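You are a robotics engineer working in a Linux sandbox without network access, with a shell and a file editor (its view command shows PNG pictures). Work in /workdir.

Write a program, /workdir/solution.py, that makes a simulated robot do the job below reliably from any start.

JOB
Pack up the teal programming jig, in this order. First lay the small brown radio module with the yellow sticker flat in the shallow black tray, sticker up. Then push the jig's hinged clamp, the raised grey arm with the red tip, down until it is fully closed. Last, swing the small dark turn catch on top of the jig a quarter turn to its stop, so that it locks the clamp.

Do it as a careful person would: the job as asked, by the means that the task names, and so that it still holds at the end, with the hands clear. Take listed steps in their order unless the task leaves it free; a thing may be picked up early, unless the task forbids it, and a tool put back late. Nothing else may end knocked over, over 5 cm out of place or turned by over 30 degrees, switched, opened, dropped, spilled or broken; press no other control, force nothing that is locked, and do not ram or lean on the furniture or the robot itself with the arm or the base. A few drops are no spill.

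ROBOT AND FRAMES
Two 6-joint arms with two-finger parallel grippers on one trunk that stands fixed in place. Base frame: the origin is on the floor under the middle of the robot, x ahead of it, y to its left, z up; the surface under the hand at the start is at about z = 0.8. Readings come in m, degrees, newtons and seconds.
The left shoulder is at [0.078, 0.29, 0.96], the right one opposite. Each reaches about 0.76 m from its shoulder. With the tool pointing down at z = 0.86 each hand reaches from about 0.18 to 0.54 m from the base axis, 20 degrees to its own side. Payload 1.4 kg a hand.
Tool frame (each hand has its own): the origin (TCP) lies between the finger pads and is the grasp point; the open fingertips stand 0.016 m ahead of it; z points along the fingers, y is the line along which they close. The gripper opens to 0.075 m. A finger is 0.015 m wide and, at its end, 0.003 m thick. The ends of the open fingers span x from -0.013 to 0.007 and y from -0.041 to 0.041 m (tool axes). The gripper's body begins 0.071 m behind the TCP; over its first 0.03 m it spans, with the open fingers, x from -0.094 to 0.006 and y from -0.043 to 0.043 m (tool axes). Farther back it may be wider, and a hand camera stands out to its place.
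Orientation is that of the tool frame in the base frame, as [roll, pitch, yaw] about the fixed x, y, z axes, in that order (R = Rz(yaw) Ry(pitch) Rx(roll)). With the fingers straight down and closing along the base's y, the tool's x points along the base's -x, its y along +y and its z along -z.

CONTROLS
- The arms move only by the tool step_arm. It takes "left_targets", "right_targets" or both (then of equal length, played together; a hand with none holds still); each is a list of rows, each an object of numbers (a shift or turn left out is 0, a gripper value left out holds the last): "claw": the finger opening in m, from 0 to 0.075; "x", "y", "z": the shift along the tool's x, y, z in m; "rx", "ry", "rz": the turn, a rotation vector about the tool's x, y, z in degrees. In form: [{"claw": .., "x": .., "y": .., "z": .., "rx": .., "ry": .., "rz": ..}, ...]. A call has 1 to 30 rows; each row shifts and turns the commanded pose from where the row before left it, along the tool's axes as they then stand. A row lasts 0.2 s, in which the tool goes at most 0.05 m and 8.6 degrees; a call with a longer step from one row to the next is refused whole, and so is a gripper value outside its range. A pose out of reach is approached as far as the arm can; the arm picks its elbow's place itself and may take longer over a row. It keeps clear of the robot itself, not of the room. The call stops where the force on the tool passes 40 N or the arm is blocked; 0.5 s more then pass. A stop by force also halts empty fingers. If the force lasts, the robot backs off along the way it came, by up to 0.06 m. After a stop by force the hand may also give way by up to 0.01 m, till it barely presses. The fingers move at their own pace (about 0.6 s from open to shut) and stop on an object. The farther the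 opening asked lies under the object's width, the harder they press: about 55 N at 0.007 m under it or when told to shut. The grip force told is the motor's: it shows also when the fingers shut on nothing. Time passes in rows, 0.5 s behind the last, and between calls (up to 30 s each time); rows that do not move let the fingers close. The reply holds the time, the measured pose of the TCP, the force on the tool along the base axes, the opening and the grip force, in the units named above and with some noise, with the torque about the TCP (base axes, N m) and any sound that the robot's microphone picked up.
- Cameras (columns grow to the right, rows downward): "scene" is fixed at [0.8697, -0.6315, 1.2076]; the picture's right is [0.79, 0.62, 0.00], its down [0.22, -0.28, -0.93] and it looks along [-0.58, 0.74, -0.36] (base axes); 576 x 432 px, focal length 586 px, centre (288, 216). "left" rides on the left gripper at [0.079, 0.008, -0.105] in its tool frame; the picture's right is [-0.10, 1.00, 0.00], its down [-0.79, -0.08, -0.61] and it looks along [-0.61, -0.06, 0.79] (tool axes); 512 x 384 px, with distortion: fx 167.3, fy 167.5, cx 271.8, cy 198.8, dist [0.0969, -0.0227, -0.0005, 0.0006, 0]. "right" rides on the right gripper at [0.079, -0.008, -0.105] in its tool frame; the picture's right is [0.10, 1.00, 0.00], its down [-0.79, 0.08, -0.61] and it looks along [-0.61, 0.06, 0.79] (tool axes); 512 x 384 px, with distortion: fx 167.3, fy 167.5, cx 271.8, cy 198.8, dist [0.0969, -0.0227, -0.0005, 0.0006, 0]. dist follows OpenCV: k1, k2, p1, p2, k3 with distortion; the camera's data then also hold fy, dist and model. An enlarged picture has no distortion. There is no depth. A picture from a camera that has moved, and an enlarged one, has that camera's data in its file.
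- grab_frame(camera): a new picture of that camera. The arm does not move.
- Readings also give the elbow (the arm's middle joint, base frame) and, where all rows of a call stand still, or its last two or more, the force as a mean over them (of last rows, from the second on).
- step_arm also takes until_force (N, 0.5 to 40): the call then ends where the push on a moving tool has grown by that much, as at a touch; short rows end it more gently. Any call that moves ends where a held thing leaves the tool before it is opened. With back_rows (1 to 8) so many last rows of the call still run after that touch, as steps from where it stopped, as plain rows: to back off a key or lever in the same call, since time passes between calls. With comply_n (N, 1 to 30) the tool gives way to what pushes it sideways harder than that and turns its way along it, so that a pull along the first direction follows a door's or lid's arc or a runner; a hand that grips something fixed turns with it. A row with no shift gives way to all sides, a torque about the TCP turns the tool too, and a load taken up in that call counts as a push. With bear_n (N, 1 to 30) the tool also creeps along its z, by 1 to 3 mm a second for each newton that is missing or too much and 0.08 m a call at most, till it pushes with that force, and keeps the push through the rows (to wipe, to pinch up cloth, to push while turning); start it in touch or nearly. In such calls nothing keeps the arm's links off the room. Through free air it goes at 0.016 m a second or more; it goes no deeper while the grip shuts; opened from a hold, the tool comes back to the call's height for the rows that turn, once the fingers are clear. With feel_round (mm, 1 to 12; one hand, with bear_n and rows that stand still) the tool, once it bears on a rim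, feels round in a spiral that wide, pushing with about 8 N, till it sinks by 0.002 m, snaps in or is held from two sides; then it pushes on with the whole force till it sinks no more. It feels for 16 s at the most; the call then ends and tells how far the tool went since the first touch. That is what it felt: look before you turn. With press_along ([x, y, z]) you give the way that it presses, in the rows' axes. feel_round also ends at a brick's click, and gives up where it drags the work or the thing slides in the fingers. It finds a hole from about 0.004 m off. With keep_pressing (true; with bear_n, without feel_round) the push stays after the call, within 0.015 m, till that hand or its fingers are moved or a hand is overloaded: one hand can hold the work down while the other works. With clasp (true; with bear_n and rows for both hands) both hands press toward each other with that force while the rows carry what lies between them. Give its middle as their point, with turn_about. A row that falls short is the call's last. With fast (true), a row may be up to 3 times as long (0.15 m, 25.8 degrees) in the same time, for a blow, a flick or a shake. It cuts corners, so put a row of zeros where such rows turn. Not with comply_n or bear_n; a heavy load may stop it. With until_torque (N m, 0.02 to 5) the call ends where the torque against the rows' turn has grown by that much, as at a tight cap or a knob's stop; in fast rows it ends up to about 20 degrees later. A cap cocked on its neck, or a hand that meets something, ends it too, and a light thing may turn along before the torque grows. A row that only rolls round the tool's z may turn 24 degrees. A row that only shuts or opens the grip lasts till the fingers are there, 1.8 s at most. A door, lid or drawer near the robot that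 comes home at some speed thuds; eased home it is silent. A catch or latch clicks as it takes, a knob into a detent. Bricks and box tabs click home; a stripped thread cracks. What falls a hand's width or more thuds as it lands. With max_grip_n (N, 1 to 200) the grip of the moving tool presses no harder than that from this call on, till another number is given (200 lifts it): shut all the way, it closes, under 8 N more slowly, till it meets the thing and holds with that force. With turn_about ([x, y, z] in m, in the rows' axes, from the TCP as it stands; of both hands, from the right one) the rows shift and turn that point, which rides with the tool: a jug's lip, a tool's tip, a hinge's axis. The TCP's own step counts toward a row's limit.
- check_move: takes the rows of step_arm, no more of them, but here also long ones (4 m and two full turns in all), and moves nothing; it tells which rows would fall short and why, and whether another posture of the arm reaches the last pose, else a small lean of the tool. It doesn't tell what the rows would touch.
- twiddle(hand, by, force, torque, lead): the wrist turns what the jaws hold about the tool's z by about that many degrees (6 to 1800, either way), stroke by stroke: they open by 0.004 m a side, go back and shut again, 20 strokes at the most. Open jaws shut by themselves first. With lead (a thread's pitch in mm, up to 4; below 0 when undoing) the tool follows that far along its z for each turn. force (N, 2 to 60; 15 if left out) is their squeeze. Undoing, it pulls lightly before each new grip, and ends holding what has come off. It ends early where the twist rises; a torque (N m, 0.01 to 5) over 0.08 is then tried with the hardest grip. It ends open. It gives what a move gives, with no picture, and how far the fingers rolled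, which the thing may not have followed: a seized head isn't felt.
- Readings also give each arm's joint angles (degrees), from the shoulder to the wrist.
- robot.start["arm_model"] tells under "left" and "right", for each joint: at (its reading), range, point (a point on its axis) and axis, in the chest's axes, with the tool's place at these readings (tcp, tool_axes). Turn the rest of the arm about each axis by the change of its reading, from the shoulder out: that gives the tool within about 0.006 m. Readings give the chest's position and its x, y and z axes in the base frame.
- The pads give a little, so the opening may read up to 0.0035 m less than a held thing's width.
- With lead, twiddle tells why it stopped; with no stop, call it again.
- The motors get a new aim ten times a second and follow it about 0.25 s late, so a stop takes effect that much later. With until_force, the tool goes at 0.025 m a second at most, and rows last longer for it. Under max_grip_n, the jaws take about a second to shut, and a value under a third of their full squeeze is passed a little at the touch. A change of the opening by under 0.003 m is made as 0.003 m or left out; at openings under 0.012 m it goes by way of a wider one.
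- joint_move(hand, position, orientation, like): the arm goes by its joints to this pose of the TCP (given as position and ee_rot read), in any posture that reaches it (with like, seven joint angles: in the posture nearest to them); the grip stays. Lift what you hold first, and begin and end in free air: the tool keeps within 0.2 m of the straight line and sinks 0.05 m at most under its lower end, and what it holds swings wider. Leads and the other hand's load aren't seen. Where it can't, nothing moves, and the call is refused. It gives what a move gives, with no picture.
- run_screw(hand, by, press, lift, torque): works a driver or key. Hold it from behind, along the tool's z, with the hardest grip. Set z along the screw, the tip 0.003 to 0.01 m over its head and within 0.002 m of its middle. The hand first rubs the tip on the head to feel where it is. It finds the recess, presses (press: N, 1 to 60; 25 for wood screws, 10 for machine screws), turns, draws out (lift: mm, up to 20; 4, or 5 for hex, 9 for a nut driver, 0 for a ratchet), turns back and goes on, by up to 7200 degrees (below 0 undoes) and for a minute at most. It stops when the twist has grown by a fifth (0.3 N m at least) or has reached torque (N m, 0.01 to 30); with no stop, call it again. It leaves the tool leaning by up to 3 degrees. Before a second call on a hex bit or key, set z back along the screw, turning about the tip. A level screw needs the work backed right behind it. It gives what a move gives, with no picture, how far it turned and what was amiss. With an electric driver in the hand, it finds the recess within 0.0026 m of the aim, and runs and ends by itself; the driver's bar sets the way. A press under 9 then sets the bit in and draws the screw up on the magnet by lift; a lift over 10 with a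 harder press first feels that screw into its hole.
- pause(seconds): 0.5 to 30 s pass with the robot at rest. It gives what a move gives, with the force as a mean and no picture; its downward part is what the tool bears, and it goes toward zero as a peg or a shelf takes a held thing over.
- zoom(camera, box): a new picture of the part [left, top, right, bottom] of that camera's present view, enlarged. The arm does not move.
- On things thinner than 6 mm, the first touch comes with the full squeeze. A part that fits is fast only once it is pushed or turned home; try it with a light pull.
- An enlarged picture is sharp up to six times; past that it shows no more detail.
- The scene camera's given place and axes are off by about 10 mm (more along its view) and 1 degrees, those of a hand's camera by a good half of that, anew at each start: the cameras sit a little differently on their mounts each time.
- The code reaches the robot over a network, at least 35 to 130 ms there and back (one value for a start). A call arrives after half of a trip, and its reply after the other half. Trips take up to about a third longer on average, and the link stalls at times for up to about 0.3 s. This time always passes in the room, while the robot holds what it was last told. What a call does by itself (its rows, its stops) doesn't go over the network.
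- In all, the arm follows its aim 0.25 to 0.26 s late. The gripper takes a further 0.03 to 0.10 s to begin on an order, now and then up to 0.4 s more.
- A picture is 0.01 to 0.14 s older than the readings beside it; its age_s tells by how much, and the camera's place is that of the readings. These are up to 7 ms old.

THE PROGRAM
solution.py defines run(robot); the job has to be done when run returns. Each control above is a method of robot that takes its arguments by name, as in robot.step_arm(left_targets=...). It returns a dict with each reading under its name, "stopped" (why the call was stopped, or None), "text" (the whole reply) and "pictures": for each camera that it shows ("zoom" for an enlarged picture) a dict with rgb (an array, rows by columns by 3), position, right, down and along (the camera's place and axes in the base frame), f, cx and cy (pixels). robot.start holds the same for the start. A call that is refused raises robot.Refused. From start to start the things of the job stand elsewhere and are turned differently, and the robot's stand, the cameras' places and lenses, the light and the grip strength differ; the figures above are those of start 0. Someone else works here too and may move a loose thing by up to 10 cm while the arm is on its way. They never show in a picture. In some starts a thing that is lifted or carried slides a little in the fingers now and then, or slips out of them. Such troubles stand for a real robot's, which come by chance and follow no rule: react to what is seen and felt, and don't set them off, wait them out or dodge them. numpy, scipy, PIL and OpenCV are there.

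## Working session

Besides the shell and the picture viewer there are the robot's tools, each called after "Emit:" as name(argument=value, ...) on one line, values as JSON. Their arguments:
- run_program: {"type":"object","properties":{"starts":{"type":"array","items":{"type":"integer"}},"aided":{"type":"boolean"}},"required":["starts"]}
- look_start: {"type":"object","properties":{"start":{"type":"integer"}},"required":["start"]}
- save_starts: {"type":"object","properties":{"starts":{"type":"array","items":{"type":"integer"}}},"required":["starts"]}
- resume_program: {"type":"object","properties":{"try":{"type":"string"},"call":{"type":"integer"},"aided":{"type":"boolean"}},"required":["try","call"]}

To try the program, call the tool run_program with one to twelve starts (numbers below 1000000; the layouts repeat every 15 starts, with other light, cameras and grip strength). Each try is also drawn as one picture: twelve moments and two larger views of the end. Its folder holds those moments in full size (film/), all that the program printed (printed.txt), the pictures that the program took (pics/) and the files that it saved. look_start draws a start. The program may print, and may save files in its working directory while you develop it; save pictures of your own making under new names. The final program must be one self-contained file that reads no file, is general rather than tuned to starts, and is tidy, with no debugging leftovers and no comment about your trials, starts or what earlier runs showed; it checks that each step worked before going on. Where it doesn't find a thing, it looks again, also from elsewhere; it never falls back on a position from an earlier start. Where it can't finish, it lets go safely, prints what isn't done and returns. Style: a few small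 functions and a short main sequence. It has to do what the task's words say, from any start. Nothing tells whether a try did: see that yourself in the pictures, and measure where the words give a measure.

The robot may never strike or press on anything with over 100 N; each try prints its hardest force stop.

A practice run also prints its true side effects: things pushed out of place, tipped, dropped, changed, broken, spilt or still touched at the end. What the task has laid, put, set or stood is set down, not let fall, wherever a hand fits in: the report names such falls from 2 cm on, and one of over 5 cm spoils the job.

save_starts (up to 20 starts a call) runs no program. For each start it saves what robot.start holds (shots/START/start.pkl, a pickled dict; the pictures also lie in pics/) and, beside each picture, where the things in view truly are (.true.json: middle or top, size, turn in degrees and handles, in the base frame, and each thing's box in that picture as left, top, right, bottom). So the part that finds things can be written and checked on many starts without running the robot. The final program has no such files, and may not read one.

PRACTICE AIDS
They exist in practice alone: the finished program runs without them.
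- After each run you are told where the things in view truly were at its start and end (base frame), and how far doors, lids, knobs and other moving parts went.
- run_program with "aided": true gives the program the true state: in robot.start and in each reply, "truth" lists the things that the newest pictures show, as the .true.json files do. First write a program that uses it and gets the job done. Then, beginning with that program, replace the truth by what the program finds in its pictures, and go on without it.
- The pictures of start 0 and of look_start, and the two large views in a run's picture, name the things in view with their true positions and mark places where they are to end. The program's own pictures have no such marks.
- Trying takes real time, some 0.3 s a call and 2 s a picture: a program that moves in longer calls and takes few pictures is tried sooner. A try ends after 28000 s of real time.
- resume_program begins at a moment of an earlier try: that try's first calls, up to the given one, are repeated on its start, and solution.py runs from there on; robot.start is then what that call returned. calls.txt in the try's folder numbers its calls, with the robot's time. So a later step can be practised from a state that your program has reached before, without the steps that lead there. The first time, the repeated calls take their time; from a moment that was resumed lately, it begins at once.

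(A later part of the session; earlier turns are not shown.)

Emit:
run_program(starts=[100,101,102,103,104,105,106,107,108,109,110,111])

```text
start 100: the program ran to its end; ended at 233 s after 103 calls; force stops 0; side effects: none; picture: runs/022_start100/film.png
truly, at the start (base frame, m): spare radio module with the yellow sticker middle [0.429, -0.068, 0.805], turned -129.0 degrees; black module tray middle [0.358, -0.225, 0.804], turned -152.0 degrees; jig clamp middle [0.696, 0.024, 0.881], turned to 105.0 degrees (shut 0.0, open 105.0); jig turn catch middle [0.643, 0.052, 0.852], turned to 90.0 degrees (shut 0.0, open 90.0); START key middle [0.604, -0.058, 0.83], slid to -0.0 (shut 0.0, open 0.002); spare radio module with the orange sticker middle [0.282, -0.5, 0.805], turned -90.0 degrees; tester contact arm middle [0.599, -0.356, 0.834], turned to -40.0 degrees (shut -40.0, open 0.0); module programming jig middle [0.64, -0.01, 0.823], turned -90.0 degrees; coin cell tester middle [0.59, -0.38, 0.811], turned -90.0 degrees
truly, at the end (base frame, m): spare radio module with the yellow sticker middle [0.354, -0.225, 0.807], turned -69.0 degrees; black module tray middle [0.358, -0.225, 0.804], turned -152.0 degrees; jig clamp middle [0.641, 0.023, 0.846], turned to -0.0 degrees (shut 0.0, open 105.0); jig turn catch middle [0.636, 0.045, 0.852], turned to -0.0 degrees (shut 0.0, open 90.0); tester contact arm middle [0.599, -0.356, 0.834], turned to -40.0 degrees (shut -40.0, open 0.0); coin cell tester middle [0.59, -0.38, 0.811], turned -90.0 degrees; coin cell marked A middle [0.565, -0.5, 0.802], turned 30.0 degrees; coin cell marked B middle [0.553, -0.536, 0.802], turned 30.0 degrees; coin cell marked C middle [0.565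, -0.572, 0.802], turned 30.0 degrees; bronze pocket drive middle [0.67, -0.51, 0.804], turned -78.0 degrees; memory stick middle [0.697, -0.346, 0.804], turned -11.0 degrees
truly, parts that move: jig clamp turns from 0 (shut) to 105 (open) degrees: 105 at the start, -0 to 105 on the way, -0 at the end; jig turn catch turns from 0 (shut) to 90 (open) degrees: 90 at the start, -0 to 90 on the way, -0 at the end; START key slides from 0 (shut) to 2 (open) mm: -0 at the start, -0 to -0 on the way, -0 at the end; tester contact arm turns from -40 (shut) to 0 (open) degrees: -40 at the start, -40 to -40 on the way, -40 at the end; LOG key slides from 0 (shut) to 2 (open) mm: -0 at the start, -0 to -0 on the way, -0 at the end; PING key slides from 0 (shut) to 2 (open) mm: -0 at the start, -0 to -0 on the way, -0 at the end; METER key slides from 0 (shut) to 2 (open) mm: -0 at the start, -0 to -0 on the way, -0 at the end; console power switch turns from -12 (shut) to 12 (open) degrees: 12 at the start, 12 to 12 on the way, 12 at the end
The jig is packed up.

start 101: the program ran to its end; ended at 223 s after 93 calls; force stops 0; side effects: none; picture: runs/022_start101/film.png
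truly, at the start (base frame, m): spare radio module with the yellow sticker middle [0.497, 0.095, 0.805], turned 166.0 degrees; black module tray middle [0.349, -0.023, 0.804], turned -50.0 degrees; jig clamp middle [0.696, 0.074, 0.881], turned to 105.0 degrees (shut 0.0, open 105.0); jig turn catch middle [0.643, 0.102, 0.852], turned to 90.0 degrees (shut 0.0, open 90.0); spare radio module with the orange sticker middle [0.44, -0.256, 0.805], turned -90.0 degrees; START key middle [0.604, -0.008, 0.83], slid to -0.0 (shut 0.0, open 0.002); spare radio module with the blue sticker middle [0.44, -0.356, 0.805], turned -90.0 degrees; module programming jig middle [0.64, 0.04, 0.823], turned -90.0 degrees
truly, at the end (base frame, m): spare radio module with the yellow sticker middle [0.347, -0.022, 0.807], turned -147.0 degrees; black module tray middle [0.349, -0.023, 0.804], turned -50.0 degrees; jig clamp middle [0.64, 0.074, 0.846], turned to -0.0 degrees (shut 0.0, open 105.0); jig turn catch middle [0.636, 0.095, 0.852], turned to -0.0 degrees (shut 0.0, open 90.0); spare radio module with the blue sticker middle [0.44, -0.356, 0.805], turned -90.0 degrees; spare radio module with the orange sticker middle [0.44, -0.256, 0.805], turned -90.0 degrees; coin cell marked A middle [0.565, -0.45, 0.802], turned 30.0 degrees; tester contact arm middle [0.599, -0.306, 0.834], turned to -40.0 degrees (shut -40.0, open 0.0); coin cell tester middle [0.59, -0.33, 0.811], turned -90.0 degrees; bronze pocket drive middle [0.67, -0.46, 0.804], turned -78.0 degrees; memory stick middle [0.697, -0.296, 0.804], turned -11.0 degrees
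truly, parts that move: jig clamp turns from 0 (shut) to 105 (open) degrees: 105 at the start, -0 to 105 on the way, -0 at the end; jig turn catch turns from 0 (shut) to 90 (open) degrees: 90 at the start, -0 to 90 on the way, -0 at the end; START key slides from 0 (shut) to 2 (open) mm: -0 at the start, -0 to -0 on the way, -0 at the end; tester contact arm turns from -40 (shut) to 0 (open) degrees: -40 at the start, -40 to -40 on the way, -40 at the end; PING key slides from 0 (shut) to 2 (open) mm: -0 at the start, -0 to -0 on the way, -0 at the end; SAVE key slides from 0 (shut) to 2 (open) mm: -0 at the start, -0 to -0 on the way, -0 at the end; FLASH key slides from 0 (shut) to 2 (open) mm: -0 at the start, -0 to -0 on the way, -0 at the end; top drawer unit drawer slides from 0 (shut) to 455 (open) mm: 0 at the start, 0 to 0 on the way, 0 at the end
The jig is packed up.

start 102: the program ran to its end; ended at 221 s after 103 calls; force stops 0; side effects: none; picture: runs/022_start102/film.png
truly, at the start (base frame, m): spare radio module with the yellow sticker middle [0.359, 0.11, 0.805], turned 82.0 degrees; black module tray middle [0.277, -0.109, 0.804], turned -166.0 degrees; jig clamp middle [0.646, 0.074, 0.881], turned to 105.0 degrees (shut 0.0, open 105.0); jig turn catch middle [0.593, 0.102, 0.852], turned to 90.0 degrees (shut 0.0, open 90.0); START key middle [0.554, -0.008, 0.83], slid to -0.0 (shut 0.0, open 0.002); module programming jig middle [0.59, 0.04, 0.823], turned -90.0 degrees; tester contact arm middle [0.549, -0.306, 0.834], turned to -40.0 degrees (shut -40.0, open 0.0); spare radio module with the orange sticker middle [0.293, -0.45, 0.805], turned -90.0 degrees; coin cell tester middle [0.54, -0.33, 0.811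], turned -90.0 degrees
truly, at the end (base frame, m): spare radio module with the yellow sticker middle [0.272, -0.1, 0.807], turned 51.0 degrees; black module tray middle [0.272, -0.106, 0.804], turned -166.0 degrees; jig clamp middle [0.59, 0.075, 0.846], turned to -0.0 degrees (shut 0.0, open 105.0); jig turn catch middle [0.585, 0.096, 0.852], turned to -0.0 degrees (shut 0.0, open 90.0); coin cell marked A middle [0.515, -0.45, 0.802], turned 30.0 degrees; tester contact arm middle [0.549, -0.306, 0.834], turned to -40.0 degrees (shut -40.0, open 0.0); coin cell tester middle [0.54, -0.33, 0.811], turned -90.0 degrees; coin cell marked C middle [0.515, -0.522, 0.802], turned 30.0 degrees; bronze pocket drive middle [0.62, -0.46, 0.804], turned -78.0 degrees; memory stick middle [0.647, -0.296, 0.804], turned -11.0 degrees; black card reader middle [0.693, -0.444, 0.807], turned -98.0 degrees; HALT key middle [0.728, -0.335, 0.84], slid to -0.0 (shut 0.0, open 0.002); SAVE key middle [0.728, -0.301, 0.84], slid to -0.0 (shut 0.0, open 0.002); FLASH key middle [0.728, -0.267, 0.84], slid to -0.0 (shut 0.0, open 0.002); METER key middle [0.728, -0.233, 0.84], slid to -0.0 (shut 0.0, open 0.002); black USB lead middle [0.696, -0.594, 0.818]
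truly, parts that move: jig clamp turns from 0 (shut) to 105 (open) degrees: 105 at the start, -0 to 105 on the way, -0 at the end; jig turn catch turns from 0 (shut) to 90 (open) degrees: 90 at the start, -0 to 90 on the way, -0 at the end; START key slides from 0 (shut) to 2 (open) mm: -0 at the start, -0 to -0 on the way, -0 at the end; tester contact arm turns from -40 (shut) to 0 (open) degrees: -40 at the start, -40 to -40 on the way, -40 at the end; LOG key slides from 0 (shut) to 2 (open) mm: -0 at the start, -0 to -0 on the way, -0 at the end; METER key slides from 0 (shut) to 2 (open) mm: -0 at the start, -0 to -0 on the way, -0 at the end; PING key slides from 0 (shut) to 2 (open) mm: -0 at the start, -0 to -0 on the way, -0 at the end; FLASH key slides from 0 (shut) to 2 (open) mm: -0 at the start, -0 to -0 on the way, -0 at the end
The jig is packed up.

start 103: the program ran to its end; ended at 272 s after 115 calls; force stops 0; side effects: none; picture: runs/022_start103/film.png
truly, at the start (base frame, m): spare radio module with the yellow sticker middle [0.377, 0.055, 0.805], turned 30.0 degrees; black module tray middle [0.393, -0.291, 0.804], turned 111.0 degrees; jig clamp middle [0.646, 0.074, 0.881], turned to 105.0 degrees (shut 0.0, open 105.0); jig turn catch middle [0.593, 0.102, 0.852], turned to 90.0 degrees (shut 0.0, open 90.0); START key middle [0.554, -0.008, 0.83], slid to -0.0 (shut 0.0, open 0.002); tester contact arm middle [0.549, -0.306, 0.834], turned to -40.0 degrees (shut -40.0, open 0.0); module programming jig middle [0.59, 0.04, 0.823], turned -90.0 degrees; coin cell tester middle [0.54, -0.33, 0.811], turned -90.0 degrees; spare radio module with the orange sticker middle [0.421, -0.45, 0.805], turned -90.0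 degrees
truly, at the end (base frame, m): spare radio module with the yellow sticker middle [0.392, -0.292, 0.807], turned 16.0 degrees; black module tray middle [0.393, -0.291, 0.804], turned 111.0 degrees; jig clamp middle [0.589, 0.074, 0.846], turned to -0.0 degrees (shut 0.0, open 105.0); jig turn catch middle [0.584, 0.095, 0.852], turned to -0.0 degrees (shut 0.0, open 90.0); spare radio module with the orange sticker middle [0.421, -0.45, 0.805], turned -90.0 degrees; tester contact arm middle [0.549, -0.306, 0.834], turned to -40.0 degrees (shut -40.0, open 0.0); coin cell tester middle [0.54, -0.33, 0.811], turned -90.0 degrees; coin cell marked C middle [0.515, -0.522, 0.802], turned 30.0 degrees; bronze pocket drive middle [0.62, -0.46, 0.804], turned -78.0 degrees; memory stick middle [0.647, -0.296, 0.804], turned -11.0 degrees; black card reader middle [0.693, -0.445, 0.807], turned -98.0 degrees; HALT key middle [0.728, -0.335, 0.84], slid to -0.0 (shut 0.0, open 0.002); SAVE key middle [0.728, -0.301, 0.84], slid to -0.0 (shut 0.0, open 0.002); FLASH key middle [0.728, -0.267, 0.84], slid to -0.0 (shut 0.0, open 0.002); METER key middle [0.728, -0.233, 0.84], slid to -0.0 (shut 0.0, open 0.002); black USB lead middle [0.696, -0.595, 0.818]
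truly, parts that move: jig clamp turns from 0 (shut) to 105 (open) degrees: 105 at the start, -0 to 105 on the way, -0 at the end; jig turn catch turns from 0 (shut) to 90 (open) degrees: 90 at the start, -0 to 90 on the way, -0 at the end; START key slides from 0 (shut) to 2 (open) mm: -0 at the start, -0 to -0 on the way, -0 at the end; tester contact arm turns from -40 (shut) to 0 (open) degrees: -40 at the start, -40 to -40 on the way, -40 at the end; METER key slides from 0 (shut) to 2 (open) mm: -0 at the start, -0 to -0 on the way, -0 at the end; LOG key slides from 0 (shut) to 2 (open) mm: -0 at the start, -0 to -0 on the way, -0 at the end; FLASH key slides from 0 (shut) to 2 (open) mm: -0 at the start, -0 to -0 on the way, -0 at the end; HALT key slides from 0 (shut) to 2 (open) mm: -0 at the start, -0 to -0 on the way, -0 at the end
The jig is packed up.

start 104: the program ran to its end; ended at 243 s after 115 calls; force stops 0; side effects: none; picture: runs/022_start104/film.png
truly, at the start (base frame, m): spare radio module with the yellow sticker middle [0.317, 0.082, 0.805], turned -51.0 degrees; black module tray middle [0.44, -0.135, 0.804], turned -117.0 degrees; jig clamp middle [0.646, 0.074, 0.881], turned to 105.0 degrees (shut 0.0, open 105.0); jig turn catch middle [0.593, 0.102, 0.852], turned to 90.0 degrees (shut 0.0, open 90.0); START key middle [0.554, -0.008, 0.83], slid to -0.0 (shut 0.0, open 0.002); module programming jig middle [0.59, 0.04, 0.823], turned -90.0 degrees; tester contact arm middle [0.549, -0.306, 0.834], turned to -40.0 degrees (shut -40.0, open 0.0); coin cell tester middle [0.54, -0.33, 0.811], turned -90.0 degrees; spare radio module with the orange sticker middle [0.282, -0.45, 0.805], turned -90.0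 degrees
truly, at the end (base frame, m): spare radio module with the yellow sticker middle [0.444, -0.134, 0.807], turned -35.0 degrees; black module tray middle [0.443, -0.131, 0.804], turned -118.0 degrees; jig clamp middle [0.59, 0.073, 0.846], turned to -0.0 degrees (shut 0.0, open 105.0); jig turn catch middle [0.586, 0.095, 0.852], turned to -0.0 degrees (shut 0.0, open 90.0); coin cell marked A middle [0.515, -0.45, 0.802], turned 30.0 degrees; tester contact arm middle [0.549, -0.306, 0.834], turned to -40.0 degrees (shut -40.0, open 0.0); coin cell tester middle [0.54, -0.33, 0.811], turned -90.0 degrees; bronze pocket drive middle [0.62, -0.46, 0.804], turned -78.0 degrees; memory stick middle [0.647, -0.296, 0.804], turned -11.0 degrees; black card reader middle [0.693, -0.445, 0.807], turned -98.0 degrees; HALT key middle [0.728, -0.335, 0.84], slid to -0.0 (shut 0.0, open 0.002); SAVE key middle [0.728, -0.301, 0.84], slid to -0.0 (shut 0.0, open 0.002); FLASH key middle [0.728, -0.267, 0.84], slid to -0.0 (shut 0.0, open 0.002)
truly, parts that move: jig clamp turns from 0 (shut) to 105 (open) degrees: 105 at the start, -0 to 105 on the way, -0 at the end; jig turn catch turns from 0 (shut) to 90 (open) degrees: 90 at the start, -0 to 90 on the way, -0 at the end; START key slides from 0 (shut) to 2 (open) mm: -0 at the start, -0 to -0 on the way, -0 at the end; tester contact arm turns from -40 (shut) to 0 (open) degrees: -40 at the start, -40 to -40 on the way, -40 at the end; PING key slides from 0 (shut) to 2 (open) mm: -0 at the start, -0 to -0 on the way, -0 at the end; METER key slides from 0 (shut) to 2 (open) mm: -0 at the start, -0 to -0 on the way, -0 at the end; FLASH key slides from 0 (shut) to 2 (open) mm: -0 at the start, -0 to -0 on the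 way, -0 at the end; SAVE key slides from 0 (shut) to 2 (open) mm: -0 at the start, -0 to -0 on the way, -0 at the end
pack_module: a thing is no longer where it was
The jig is packed up.

start 105: the program ran to its end; ended at 227 s after 104 calls; force stops 0; side effects: none; picture: runs/022_start105/film.png
truly, at the start (base frame, m): spare radio module with the yellow sticker middle [0.43, 0.002, 0.805], turned -5.0 degrees; black module tray middle [0.371, -0.191, 0.804], turned 60.0 degrees; jig clamp middle [0.646, 0.074, 0.881], turned to 105.0 degrees (shut 0.0, open 105.0); jig turn catch middle [0.593, 0.102, 0.852], turned to 90.0 degrees (shut 0.0, open 90.0); spare radio module with the orange sticker middle [0.39, -0.359, 0.805], turned -90.0 degrees; START key middle [0.554, -0.008, 0.83], slid to -0.0 (shut 0.0, open 0.002); tester contact arm middle [0.549, -0.306, 0.834], turned to -40.0 degrees (shut -40.0, open 0.0); module programming jig middle [0.59, 0.04, 0.823], turned -90.0 degrees; coin cell tester middle [0.54, -0.33, 0.811], turned -90.0 degrees; spare radio module with the blue sticker middle [0.39, -0.459, 0.805], turned -90.0 degrees; coin cell marked A middle [0.515, -0.45, 0.802], turned 30.0 degrees; memory stick middle [0.647, -0.296, 0.804], turned -11.0 degrees; coin cell marked B middle [0.503, -0.486, 0.802], turned 30.0 degrees
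truly, at the end (base frame, m): spare radio module with the yellow sticker middle [0.374, -0.19, 0.807], turned -21.0 degrees; black module tray middle [0.371, -0.191, 0.804], turned 60.0 degrees; jig clamp middle [0.591, 0.073, 0.846], turned to -0.0 degrees (shut 0.0, open 105.0); jig turn catch middle [0.586, 0.095, 0.852], turned to -0.0 degrees (shut 0.0, open 90.0); spare radio module with the orange sticker middle [0.39, -0.359, 0.805], turned -90.0 degrees; spare radio module with the blue sticker middle [0.39, -0.459, 0.805], turned -90.0 degrees; coin cell marked A middle [0.515, -0.45, 0.802], turned 30.0 degrees; tester contact arm middle [0.549, -0.306, 0.834], turned to -40.0 degrees (shut -40.0, open 0.0); coin cell marked B middle [0.503, -0.486, 0.802], turned 30.0 degrees; coin cell tester middle [0.54, -0.33, 0.811], turned -90.0 degrees; coin cell marked C middle [0.515, -0.522, 0.802], turned 30.0 degrees; bronze pocket drive middle [0.62, -0.46, 0.804], turned -78.0 degrees; memory stick middle [0.647, -0.296, 0.804], turned -11.0 degrees; black card reader middle [0.693, -0.445, 0.807], turned -98.0 degrees; HALT key middle [0.728, -0.335, 0.84], slid to -0.0 (shut 0.0, open 0.002); SAVE key middle [0.728, -0.301, 0.84], slid to -0.0 (shut 0.0, open 0.002)
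truly, parts that move: jig clamp turns from 0 (shut) to 105 (open) degrees: 105 at the start, -0 to 105 on the way, -0 at the end; jig turn catch turns from 0 (shut) to 90 (open) degrees: 90 at the start, -0 to 90 on the way, -0 at the end; START key slides from 0 (shut) to 2 (open) mm: -0 at the start, -0 to -0 on the way, -0 at the end; tester contact arm turns from -40 (shut) to 0 (open) degrees: -40 at the start, -40 to -40 on the way, -40 at the end; FLASH key slides from 0 (shut) to 2 (open) mm: -0 at the start, -0 to -0 on the way, -0 at the end; METER key slides from 0 (shut) to 2 (open) mm: -0 at the start, -0 to -0 on the way, -0 at the end; HALT key slides from 0 (shut) to 2 (open) mm: -0 at the start, -0 to -0 on the way, -0 at the end; SAVE key slides from 0 (shut) to 2 (open) mm: -0 at the start, -0 to -0 on the way, -0 at the end
The jig is packed up.

start 106: the program ran to its end; ended at 241 s after 104 calls; force stops 0; side effects: none; picture: runs/022_start106/film.png
truly, at the start (base frame, m): spare radio module with the yellow sticker middle [0.361, -0.007, 0.805], turned 51.0 degrees; black module tray middle [0.363, -0.244, 0.804], turned 9.0 degrees; jig clamp middle [0.696, 0.024, 0.881], turned to 105.0 degrees (shut 0.0, open 105.0); jig turn catch middle [0.643, 0.052, 0.852], turned to 90.0 degrees (shut 0.0, open 90.0); START key middle [0.604, -0.058, 0.83], slid to -0.0 (shut 0.0, open 0.002); tester contact arm middle [0.599, -0.356, 0.834], turned to -40.0 degrees (shut -40.0, open 0.0); spare radio module with the orange sticker middle [0.305, -0.5, 0.805], turned -90.0 degrees; module programming jig middle [0.64, -0.01, 0.823], turned -90.0 degrees; coin cell tester middle [0.59, -0.38, 0.811], turned -90.0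 degrees
truly, at the end (base frame, m): spare radio module with the yellow sticker middle [0.359, -0.242, 0.807], turned 95.0 degrees; black module tray middle [0.361, -0.244, 0.804], turned 9.0 degrees; jig clamp middle [0.641, 0.024, 0.846], turned to -0.0 degrees (shut 0.0, open 105.0); jig turn catch middle [0.636, 0.045, 0.852], turned to -0.0 degrees (shut 0.0, open 90.0); spare radio module with the orange sticker middle [0.305, -0.5, 0.805], turned -90.0 degrees; spare radio module with the blue sticker middle [0.305, -0.6, 0.805], turned -90.0 degrees; tester contact arm middle [0.599, -0.356, 0.834], turned to -40.0 degrees (shut -40.0, open 0.0); coin cell tester middle [0.59, -0.38, 0.811], turned -90.0 degrees; coin cell marked A middle [0.565, -0.5, 0.802], turned 30.0 degrees; coin cell marked B middle [0.553, -0.536, 0.802], turned 30.0 degrees; coin cell marked C middle [0.565, -0.572, 0.802], turned 30.0 degrees; bronze pocket drive middle [0.67, -0.51, 0.804], turned -78.0 degrees; memory stick middle [0.697, -0.346, 0.804], turned -11.0 degrees
truly, parts that move: jig clamp turns from 0 (shut) to 105 (open) degrees: 105 at the start, -0 to 105 on the way, -0 at the end; jig turn catch turns from 0 (shut) to 90 (open) degrees: 90 at the start, -0 to 90 on the way, -0 at the end; START key slides from 0 (shut) to 2 (open) mm: -0 at the start, -0 to -0 on the way, -0 at the end; tester contact arm turns from -40 (shut) to 0 (open) degrees: -40 at the start, -40 to -40 on the way, -40 at the end; LOG key slides from 0 (shut) to 2 (open) mm: -0 at the start, -0 to -0 on the way, -0 at the end; METER key slides from 0 (shut) to 2 (open) mm: -0 at the start, -0 to -0 on the way, -0 at the end; PING key slides from 0 (shut) to 2 (open) mm: -0 at the start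, -0 to -0 on the way, -0 at the end; top drawer unit drawer slides from 0 (shut) to 455 (open) mm: 0 at the start, 0 to 0 on the way, 0 at the end
The jig is packed up.

start 107: the program ran to its end; ended at 234 s after 106 calls; force stops 0; side effects: none; picture: runs/022_start107/film.png
truly, at the start (base frame, m): spare radio module with the yellow sticker middle [0.27, 0.006, 0.805], turned 72.0 degrees; black module tray middle [0.423, -0.27, 0.804], turned 6.0 degrees; jig clamp middle [0.646, 0.024, 0.881], turned to 105.0 degrees (shut 0.0, open 105.0); jig turn catch middle [0.593, 0.052, 0.852], turned to 90.0 degrees (shut 0.0, open 90.0); START key middle [0.554, -0.058, 0.83], slid to -0.0 (shut 0.0, open 0.002); tester contact arm middle [0.549, -0.356, 0.834], turned to -40.0 degrees (shut -40.0, open 0.0); spare radio module with the orange sticker middle [0.317, -0.5, 0.805], turned -90.0 degrees; coin cell tester middle [0.54, -0.38, 0.811], turned -90.0 degrees; module programming jig middle [0.59, -0.01, 0.823], turned -90.0 degrees
truly, at the end (base frame, m): spare radio module with the yellow sticker middle [0.42, -0.272, 0.807], turned 85.0 degrees; black module tray middle [0.423, -0.27, 0.804], turned 6.0 degrees; jig clamp middle [0.59, 0.023, 0.846], turned to -0.0 degrees (shut 0.0, open 105.0); jig turn catch middle [0.586, 0.045, 0.852], turned to -0.0 degrees (shut 0.0, open 90.0); spare radio module with the orange sticker middle [0.317, -0.5, 0.805], turned -90.0 degrees; tester contact arm middle [0.549, -0.356, 0.834], turned to -40.0 degrees (shut -40.0, open 0.0); coin cell tester middle [0.54, -0.38, 0.811], turned -90.0 degrees; coin cell marked A middle [0.515, -0.5, 0.802], turned 30.0 degrees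; spare radio module with the blue sticker middle [0.317, -0.6, 0.805], turned -90.0 degrees; coin cell marked B middle [0.503, -0.536, 0.802], turned 30.0 degrees; coin cell marked C middle [0.515, -0.572, 0.802], turned 30.0 degrees; bronze pocket drive middle [0.62, -0.51, 0.804], turned -78.0 degrees; memory stick middle [0.647, -0.346, 0.804], turned -11.0 degrees; HALT key middle [0.728, -0.385, 0.84], slid to -0.0 (shut 0.0, open 0.002); black card reader middle [0.693, -0.495, 0.807], turned -98.0 degrees; SAVE key middle [0.728, -0.351, 0.84], slid to -0.0 (shut 0.0, open 0.002)
truly, parts that move: jig clamp turns from 0 (shut) to 105 (open) degrees: 105 at the start, -0 to 105 on the way, -0 at the end; jig turn catch turns from 0 (shut) to 90 (open) degrees: 90 at the start, -0 to 90 on the way, -0 at the end; START key slides from 0 (shut) to 2 (open) mm: -0 at the start, -0 to -0 on the way, -0 at the end; tester contact arm turns from -40 (shut) to 0 (open) degrees: -40 at the start, -40 to -40 on the way, -40 at the end; METER key slides from 0 (shut) to 2 (open) mm: -0 at the start, -0 to -0 on the way, -0 at the end; LOG key slides from 0 (shut) to 2 (open) mm: -0 at the start, -0 to -0 on the way, -0 at the end; FLASH key slides from 0 (shut) to 2 (open) mm: -0 at the start, -0 to -0 on the way, -0 at the end; HALT key slides from 0 (shut) to 2 (open) mm: -0 at the start, -0 to -0 on the way, -0 at the end
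The jig is packed up.

start 108: the program ran to its end; ended at 208 s after 95 calls; force stops 0; side effects: none; picture: runs/022_start108/film.png
truly, at the start (base frame, m): spare radio module with the yellow sticker middle [0.373, -0.061, 0.805], turned 180.0 degrees; black module tray middle [0.375, -0.19, 0.804], turned -12.0 degrees; jig clamp middle [0.646, 0.074, 0.881], turned to 105.0 degrees (shut 0.0, open 105.0); jig turn catch middle [0.593, 0.102, 0.852], turned to 90.0 degrees (shut 0.0, open 90.0); spare radio module with the orange sticker middle [0.28, -0.45, 0.805], turned -90.0 degrees; spare radio module with the blue sticker middle [0.28, -0.55, 0.805], turned -90.0 degrees; coin cell marked B middle [0.503, -0.486, 0.802], turned 30.0 degrees; coin cell marked A middle [0.515, -0.45, 0.802], turned 30.0 degrees; coin cell marked C middle [0.515, -0.522, 0.802], turned 30.0 degrees; START key middle [0.554, -0.008, 0.83], slid to -0.0 (shut 0.0, open 0.002); coin cell tester middle [0.54, -0.33, 0.811], turned -90.0 degrees; tester contact arm middle [0.549, -0.306, 0.834], turned to -40.0 degrees (shut -40.0, open 0.0); module programming jig middle [0.59, 0.04, 0.823], turned -90.0 degrees; bronze pocket drive middle [0.62, -0.46, 0.804], turned -78.0 degrees
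truly, at the end (base frame, m): spare radio module with the yellow sticker middle [0.369, -0.189, 0.807], turned -106.0 degrees; black module tray middle [0.37, -0.189, 0.804], turned -12.0 degrees; jig clamp middle [0.59, 0.074, 0.846], turned to -0.0 degrees (shut 0.0, open 105.0); jig turn catch middle [0.585, 0.095, 0.852], turned to -0.0 degrees (shut 0.0, open 90.0); spare radio module with the orange sticker middle [0.28, -0.45, 0.805], turned -90.0 degrees; spare radio module with the blue sticker middle [0.28, -0.55, 0.805], turned -90.0 degrees; coin cell marked A middle [0.515, -0.45, 0.802], turned 30.0 degrees; tester contact arm middle [0.549, -0.306, 0.834], turned to -40.0 degrees (shut -40.0, open 0.0); coin cell marked B middle [0.503, -0.486, 0.802], turned 30.0 degrees; coin cell tester middle [0.54, -0.33, 0.811], turned -90.0 degrees; coin cell marked C middle [0.515, -0.522, 0.802], turned 30.0 degrees; bronze pocket drive middle [0.62, -0.46, 0.804], turned -78.0 degrees; memory stick middle [0.647, -0.296, 0.804], turned -11.0 degrees; black card reader middle [0.693, -0.444, 0.807], turned -98.0 degrees; HALT key middle [0.728, -0.335, 0.84], slid to -0.0 (shut 0.0, open 0.002); SAVE key middle [0.728, -0.301, 0.84], slid to -0.0 (shut 0.0, open 0.002)
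truly, parts that move: jig clamp turns from 0 (shut) to 105 (open) degrees: 105 at the start, -0 to 105 on the way, -0 at the end; jig turn catch turns from 0 (shut) to 90 (open) degrees: 90 at the start, -0 to 90 on the way, -0 at the end; START key slides from 0 (shut) to 2 (open) mm: -0 at the start, -0 to -0 on the way, -0 at the end; tester contact arm turns from -40 (shut) to 0 (open) degrees: -40 at the start, -40 to -40 on the way, -40 at the end; HALT key slides from 0 (shut) to 2 (open) mm: -0 at the start, -0 to -0 on the way, -0 at the end; SAVE key slides from 0 (shut) to 2 (open) mm: -0 at the start, -0 to -0 on the way, -0 at the end; METER key slides from 0 (shut) to 2 (open) mm: -0 at the start, -0 to -0 on the way, -0 at the end; FLASH key slides from 0 (shut) to 2 (open) mm: -0 at the start, -0 to -0 on the way, -0 at the end
The jig is packed up.

start 109: the program ran to its end; ended at 220 s after 99 calls; force stops 0; side effects: none; picture: runs/022_start109/film.png
truly, at the start (base frame, m): spare radio module with the yellow sticker middle [0.426, 0.072, 0.805], turned 10.0 degrees; black module tray middle [0.397, -0.091, 0.804], turned -111.0 degrees; jig clamp middle [0.646, 0.074, 0.881], turned to 105.0 degrees (shut 0.0, open 105.0); jig turn catch middle [0.593, 0.102, 0.852], turned to 90.0 degrees (shut 0.0, open 90.0); spare radio module with the orange sticker middle [0.39, -0.274, 0.805], turned -90.0 degrees; START key middle [0.554, -0.008, 0.83], slid to -0.0 (shut 0.0, open 0.002); spare radio module with the blue sticker middle [0.39, -0.374, 0.805], turned -90.0 degrees; module programming jig middle [0.59, 0.04, 0.823], turned -90.0 degrees; tester contact arm middle [0.549, -0.306, 0.834], turned to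 -40.0 degrees (shut -40.0, open 0.0); coin cell tester middle [0.54, -0.33, 0.811], turned -90.0 degrees
truly, at the end (base frame, m): spare radio module with the yellow sticker middle [0.397, -0.089, 0.807], turned -21.0 degrees; black module tray middle [0.397, -0.091, 0.804], turned -111.0 degrees; jig clamp middle [0.591, 0.074, 0.846], turned to -0.0 degrees (shut 0.0, open 105.0); jig turn catch middle [0.587, 0.096, 0.852], turned to -0.0 degrees (shut 0.0, open 90.0); spare radio module with the blue sticker middle [0.39, -0.374, 0.805], turned -90.0 degrees; spare radio module with the orange sticker middle [0.39, -0.274, 0.805], turned -90.0 degrees; coin cell marked A middle [0.515, -0.45, 0.802], turned 30.0 degrees; coin cell marked B middle [0.503, -0.486, 0.802], turned 30.0 degrees; tester contact arm middle [0.549, -0.306, 0.834], turned to -40.0 degrees (shut -40.0, open 0.0); coin cell tester middle [0.54, -0.33, 0.811], turned -90.0 degrees; coin cell marked C middle [0.515, -0.522, 0.802], turned 30.0 degrees; bronze pocket drive middle [0.62, -0.46, 0.804], turned -78.0 degrees; memory stick middle [0.647, -0.296, 0.804], turned -11.0 degrees; black card reader middle [0.693, -0.444, 0.807], turned -98.0 degrees; HALT key middle [0.728, -0.335, 0.84], slid to -0.0 (shut 0.0, open 0.002); SAVE key middle [0.728, -0.301, 0.84], slid to -0.0 (shut 0.0, open 0.002)
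truly, parts that move: jig clamp turns from 0 (shut) to 105 (open) degrees: 105 at the start, -0 to 105 on the way, -0 at the end; jig turn catch turns from 0 (shut) to 90 (open) degrees: 90 at the start, -0 to 90 on the way, -0 at the end; START key slides from 0 (shut) to 2 (open) mm: -0 at the start, -0 to -0 on the way, -0 at the end; tester contact arm turns from -40 (shut) to 0 (open) degrees: -40 at the start, -40 to -40 on the way, -40 at the end; LOG key slides from 0 (shut) to 2 (open) mm: -0 at the start, -0 to -0 on the way, -0 at the end; METER key slides from 0 (shut) to 2 (open) mm: -0 at the start, -0 to -0 on the way, -0 at the end; PING key slides from 0 (shut) to 2 (open) mm: -0 at the start, -0 to -0 on the way, -0 at the end; HALT key slides from 0 (shut) to 2 (open) mm: -0 at the start, -0 to -0 on the way, -0 at the end
The jig is packed up.

start 110: the program ran to its end; ended at 226 s after 101 calls; force stops 0; side effects: none; picture: runs/022_start110/film.png
truly, at the start (base frame, m): spare radio module with the yellow sticker middle [0.407, 0.071, 0.805], turned 95.0 degrees; black module tray middle [0.342, -0.214, 0.804], turned 11.0 degrees; jig clamp middle [0.696, 0.074, 0.881], turned to 105.0 degrees (shut 0.0, open 105.0); jig turn catch middle [0.643, 0.102, 0.852], turned to 90.0 degrees (shut 0.0, open 90.0); START key middle [0.604, -0.008, 0.83], slid to -0.0 (shut 0.0, open 0.002); spare radio module with the orange sticker middle [0.299, -0.45, 0.805], turned -90.0 degrees; tester contact arm middle [0.599, -0.306, 0.834], turned to -40.0 degrees (shut -40.0, open 0.0); coin cell tester middle [0.59, -0.33, 0.811], turned -90.0 degrees; module programming jig middle [0.64, 0.04, 0.823], turned -90.0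 degrees
truly, at the end (base frame, m): spare radio module with the yellow sticker middle [0.349, -0.215, 0.807], turned 97.0 degrees; black module tray middle [0.348, -0.214, 0.804], turned 11.0 degrees; jig clamp middle [0.641, 0.074, 0.846], turned to -0.0 degrees (shut 0.0, open 105.0); jig turn catch middle [0.636, 0.095, 0.852], turned to -0.0 degrees (shut 0.0, open 90.0); spare radio module with the orange sticker middle [0.299, -0.45, 0.805], turned -90.0 degrees; coin cell marked A middle [0.565, -0.45, 0.802], turned 30.0 degrees; coin cell marked B middle [0.553, -0.486, 0.802], turned 30.0 degrees; tester contact arm middle [0.599, -0.306, 0.834], turned to -40.0 degrees (shut -40.0, open 0.0); coin cell tester middle [0.59, -0.33, 0.811], turned -90.0 degrees; coin cell marked C middle [0.565, -0.522, 0.802], turned 30.0 degrees; bronze pocket drive middle [0.67, -0.46, 0.804], turned -78.0 degrees; memory stick middle [0.697, -0.296, 0.804], turned -11.0 degrees; black card reader middle [0.743, -0.445, 0.807], turned -98.0 degrees
truly, parts that move: jig clamp turns from 0 (shut) to 105 (open) degrees: 105 at the start, -0 to 105 on the way, -0 at the end; jig turn catch turns from 0 (shut) to 90 (open) degrees: 90 at the start, -0 to 90 on the way, -0 at the end; START key slides from 0 (shut) to 2 (open) mm: -0 at the start, -0 to -0 on the way, -0 at the end; tester contact arm turns from -40 (shut) to 0 (open) degrees: -40 at the start, -40 to -40 on the way, -40 at the end; METER key slides from 0 (shut) to 2 (open) mm: -0 at the start, -0 to -0 on the way, -0 at the end; FLASH key slides from 0 (shut) to 2 (open) mm: -0 at the start, -0 to -0 on the way, -0 at the end; HALT key slides from 0 (shut) to 2 (open) mm: -0 at the start, -0 to -0 on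 the way, -0 at the end; PING key slides from 0 (shut) to 2 (open) mm: -0 at the start, -0 to -0 on the way, -0 at the end
The jig is packed up.

start 111: the program ran to its end; ended at 225 s after 99 calls; force stops 0; side effects: none; picture: runs/022_start111/film.png
truly, at the start (base frame, m): spare radio module with the yellow sticker middle [0.488, 0.055, 0.805], turned 5.0 degrees; black module tray middle [0.485, -0.167, 0.804], turned -88.0 degrees; jig clamp middle [0.696, 0.074, 0.881], turned to 105.0 degrees (shut 0.0, open 105.0); jig turn catch middle [0.643, 0.102, 0.852], turned to 90.0 degrees (shut 0.0, open 90.0); START key middle [0.604, -0.008, 0.83], slid to -0.0 (shut 0.0, open 0.002); module programming jig middle [0.64, 0.04, 0.823], turned -90.0 degrees
truly, at the end (base frame, m): spare radio module with the yellow sticker middle [0.489, -0.166, 0.807], turned 3.0 degrees; black module tray middle [0.486, -0.167, 0.804], turned -88.0 degrees; jig clamp middle [0.641, 0.074, 0.846], turned to -0.0 degrees (shut 0.0, open 105.0); jig turn catch middle [0.636, 0.095, 0.852], turned to -0.0 degrees (shut 0.0, open 90.0); coin cell marked A middle [0.565, -0.45, 0.802], turned 30.0 degrees; coin cell marked B middle [0.553, -0.486, 0.802], turned 30.0 degrees; tester contact arm middle [0.599, -0.306, 0.834], turned to -40.0 degrees (shut -40.0, open 0.0); coin cell tester middle [0.59, -0.33, 0.811], turned -90.0 degrees; coin cell marked C middle [0.565, -0.522, 0.802], turned 30.0 degrees; bronze pocket drive middle [0.67, -0.46, 0.804], turned -78.0 degrees; memory stick middle [0.697, -0.296, 0.804], turned -11.0 degrees
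truly, parts that move: jig clamp turns from 0 (shut) to 105 (open) degrees: 105 at the start, -0 to 105 on the way, -0 at the end; jig turn catch turns from 0 (shut) to 90 (open) degrees: 90 at the start, -0 to 90 on the way, -0 at the end; START key slides from 0 (shut) to 2 (open) mm: -0 at the start, -0 to -0 on the way, -0 at the end; tester contact arm turns from -40 (shut) to 0 (open) degrees: -40 at the start, -40 to -40 on the way, -40 at the end; FLASH key slides from 0 (shut) to 2 (open) mm: -0 at the start, -0 to -0 on the way, -0 at the end; PING key slides from 0 (shut) to 2 (open) mm: -0 at the start, -0 to -0 on the way, -0 at the end; LOG key slides from 0 (shut) to 2 (open) mm: -0 at the start, -0 to -0 on the way, -0 at the end; console power switch turns from -12 (shut) to 12 (open) degrees: 12 at the start, 12 to 12 on the way, 12 at the end
The jig is packed up.
```

```bash
cd /workdir; ls runs | tail -15; cat runs/022_start104/printed.txt; head -80 runs/022_start104/calls.txt; ls runs/022_start104/pics | head -60; md5sum solution.py; wc -l solution.py
```

```text
021_start60
021_start65
021_start68
022_start100
022_start101
022_start102
022_start103
022_start104
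022_start105
022_start106
022_start107
022_start108
022_start109
022_start110
022_start111
pack_module: a thing is no longer where it was
The jig is packed up.
1 6.6 s step_arm
2 12.3 s step_arm
3 13.3 s pause
4 13.3 s zoom
5 22.2 s step_arm
6 28.8 s step_arm
7 30.8 s step_arm
8 31.8 s pause
9 31.9 s zoom
10 36.7 s step_arm
11 37.8 s pause
12 37.8 s zoom
13 43.5 s step_arm
14 50.1 s step_arm
15 53.5 s step_arm
16 54.5 s pause
17 54.5 s zoom
18 64.8 s step_arm
19 66.3 s step_arm
20 67.1 s step_arm
21 68.2 s pause
22 68.2 s zoom
23 69.6 s pause
24 69.6 s zoom
25 70.8 s step_arm
26 72.2 s step_arm
27 73.0 s step_arm
28 79.6 s step_arm
29 81.8 s step_arm
30 82.8 s pause
31 82.9 s zoom
32 91.9 s step_arm
33 92.7 s step_arm
34 93.7 s pause
35 93.8 s zoom
36 97.5 s step_arm
37 98.6 s pause
38 98.7 s zoom
39 102.5 s step_arm
40 103.3 s step_arm
41 104.1 s step_arm
42 104.8 s step_arm
43 106.4 s step_arm
44 108.3 s step_arm
45 113.8 s step_arm
46 114.8 s pause
47 114.9 s zoom
48 116.8 s step_arm
49 117.8 s pause
50 117.9 s zoom
51 120.1 s step_arm
52 120.9 s step_arm
53 121.7 s step_arm
54 122.7 s step_arm
55 124.7 s step_arm
56 126.0 s step_arm
57 127.0 s pause
58 127.0 s zoom
59 129.6 s pause
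60 129.7 s zoom
61 136.9 s step_arm
62 142.1 s step_arm
63 148.7 s step_arm
64 151.1 s step_arm
65 152.2 s pause
66 152.2 s zoom
67 155.5 s step_arm
68 156.6 s pause
69 156.6 s zoom
70 158.2 s step_arm
71 159.2 s pause
72 159.3 s zoom
73 160.4 s pause
74 160.5 s zoom
75 162.0 s step_arm
76 165.7 s step_arm
77 172.6 s step_arm
78 173.8 s step_arm
79 175.1 s step_arm
80 176.9 s step_arm
000_left.json
000_left.png
000_right.json
000_right.png
000_scene.json
000_scene.png
006_zoom.json
006_zoom.png
013_zoom.json
013_zoom.png
017_zoom.json
017_zoom.png
024_zoom.json
024_zoom.png
030_zoom.json
030_zoom.png
032_zoom.json
032_zoom.png
041_zoom.json
041_zoom.png
046_zoom.json
046_zoom.png
050_zoom.json
050_zoom.png
061_zoom.json
061_zoom.png
064_zoom.json
064_zoom.png
074_zoom.json
074_zoom.png
076_zoom.json
076_zoom.png
084_zoom.json
084_zoom.png
088_zoom.json
088_zoom.png
091_zoom.json
091_zoom.png
093_zoom.json
093_zoom.png
103_zoom.json
103_zoom.png
105_zoom.json
105_zoom.png
108_zoom.json
108_zoom.png
119_zoom.json
119_zoom.png
121_zoom.json
121_zoom.png
126_zoom.json
126_zoom.png
135_zoom.json
135_zoom.png
137_zoom.json
137_zoom.png
fa5929cedc2145ca420785715b24daa4  solution.py
760 solution.py
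```

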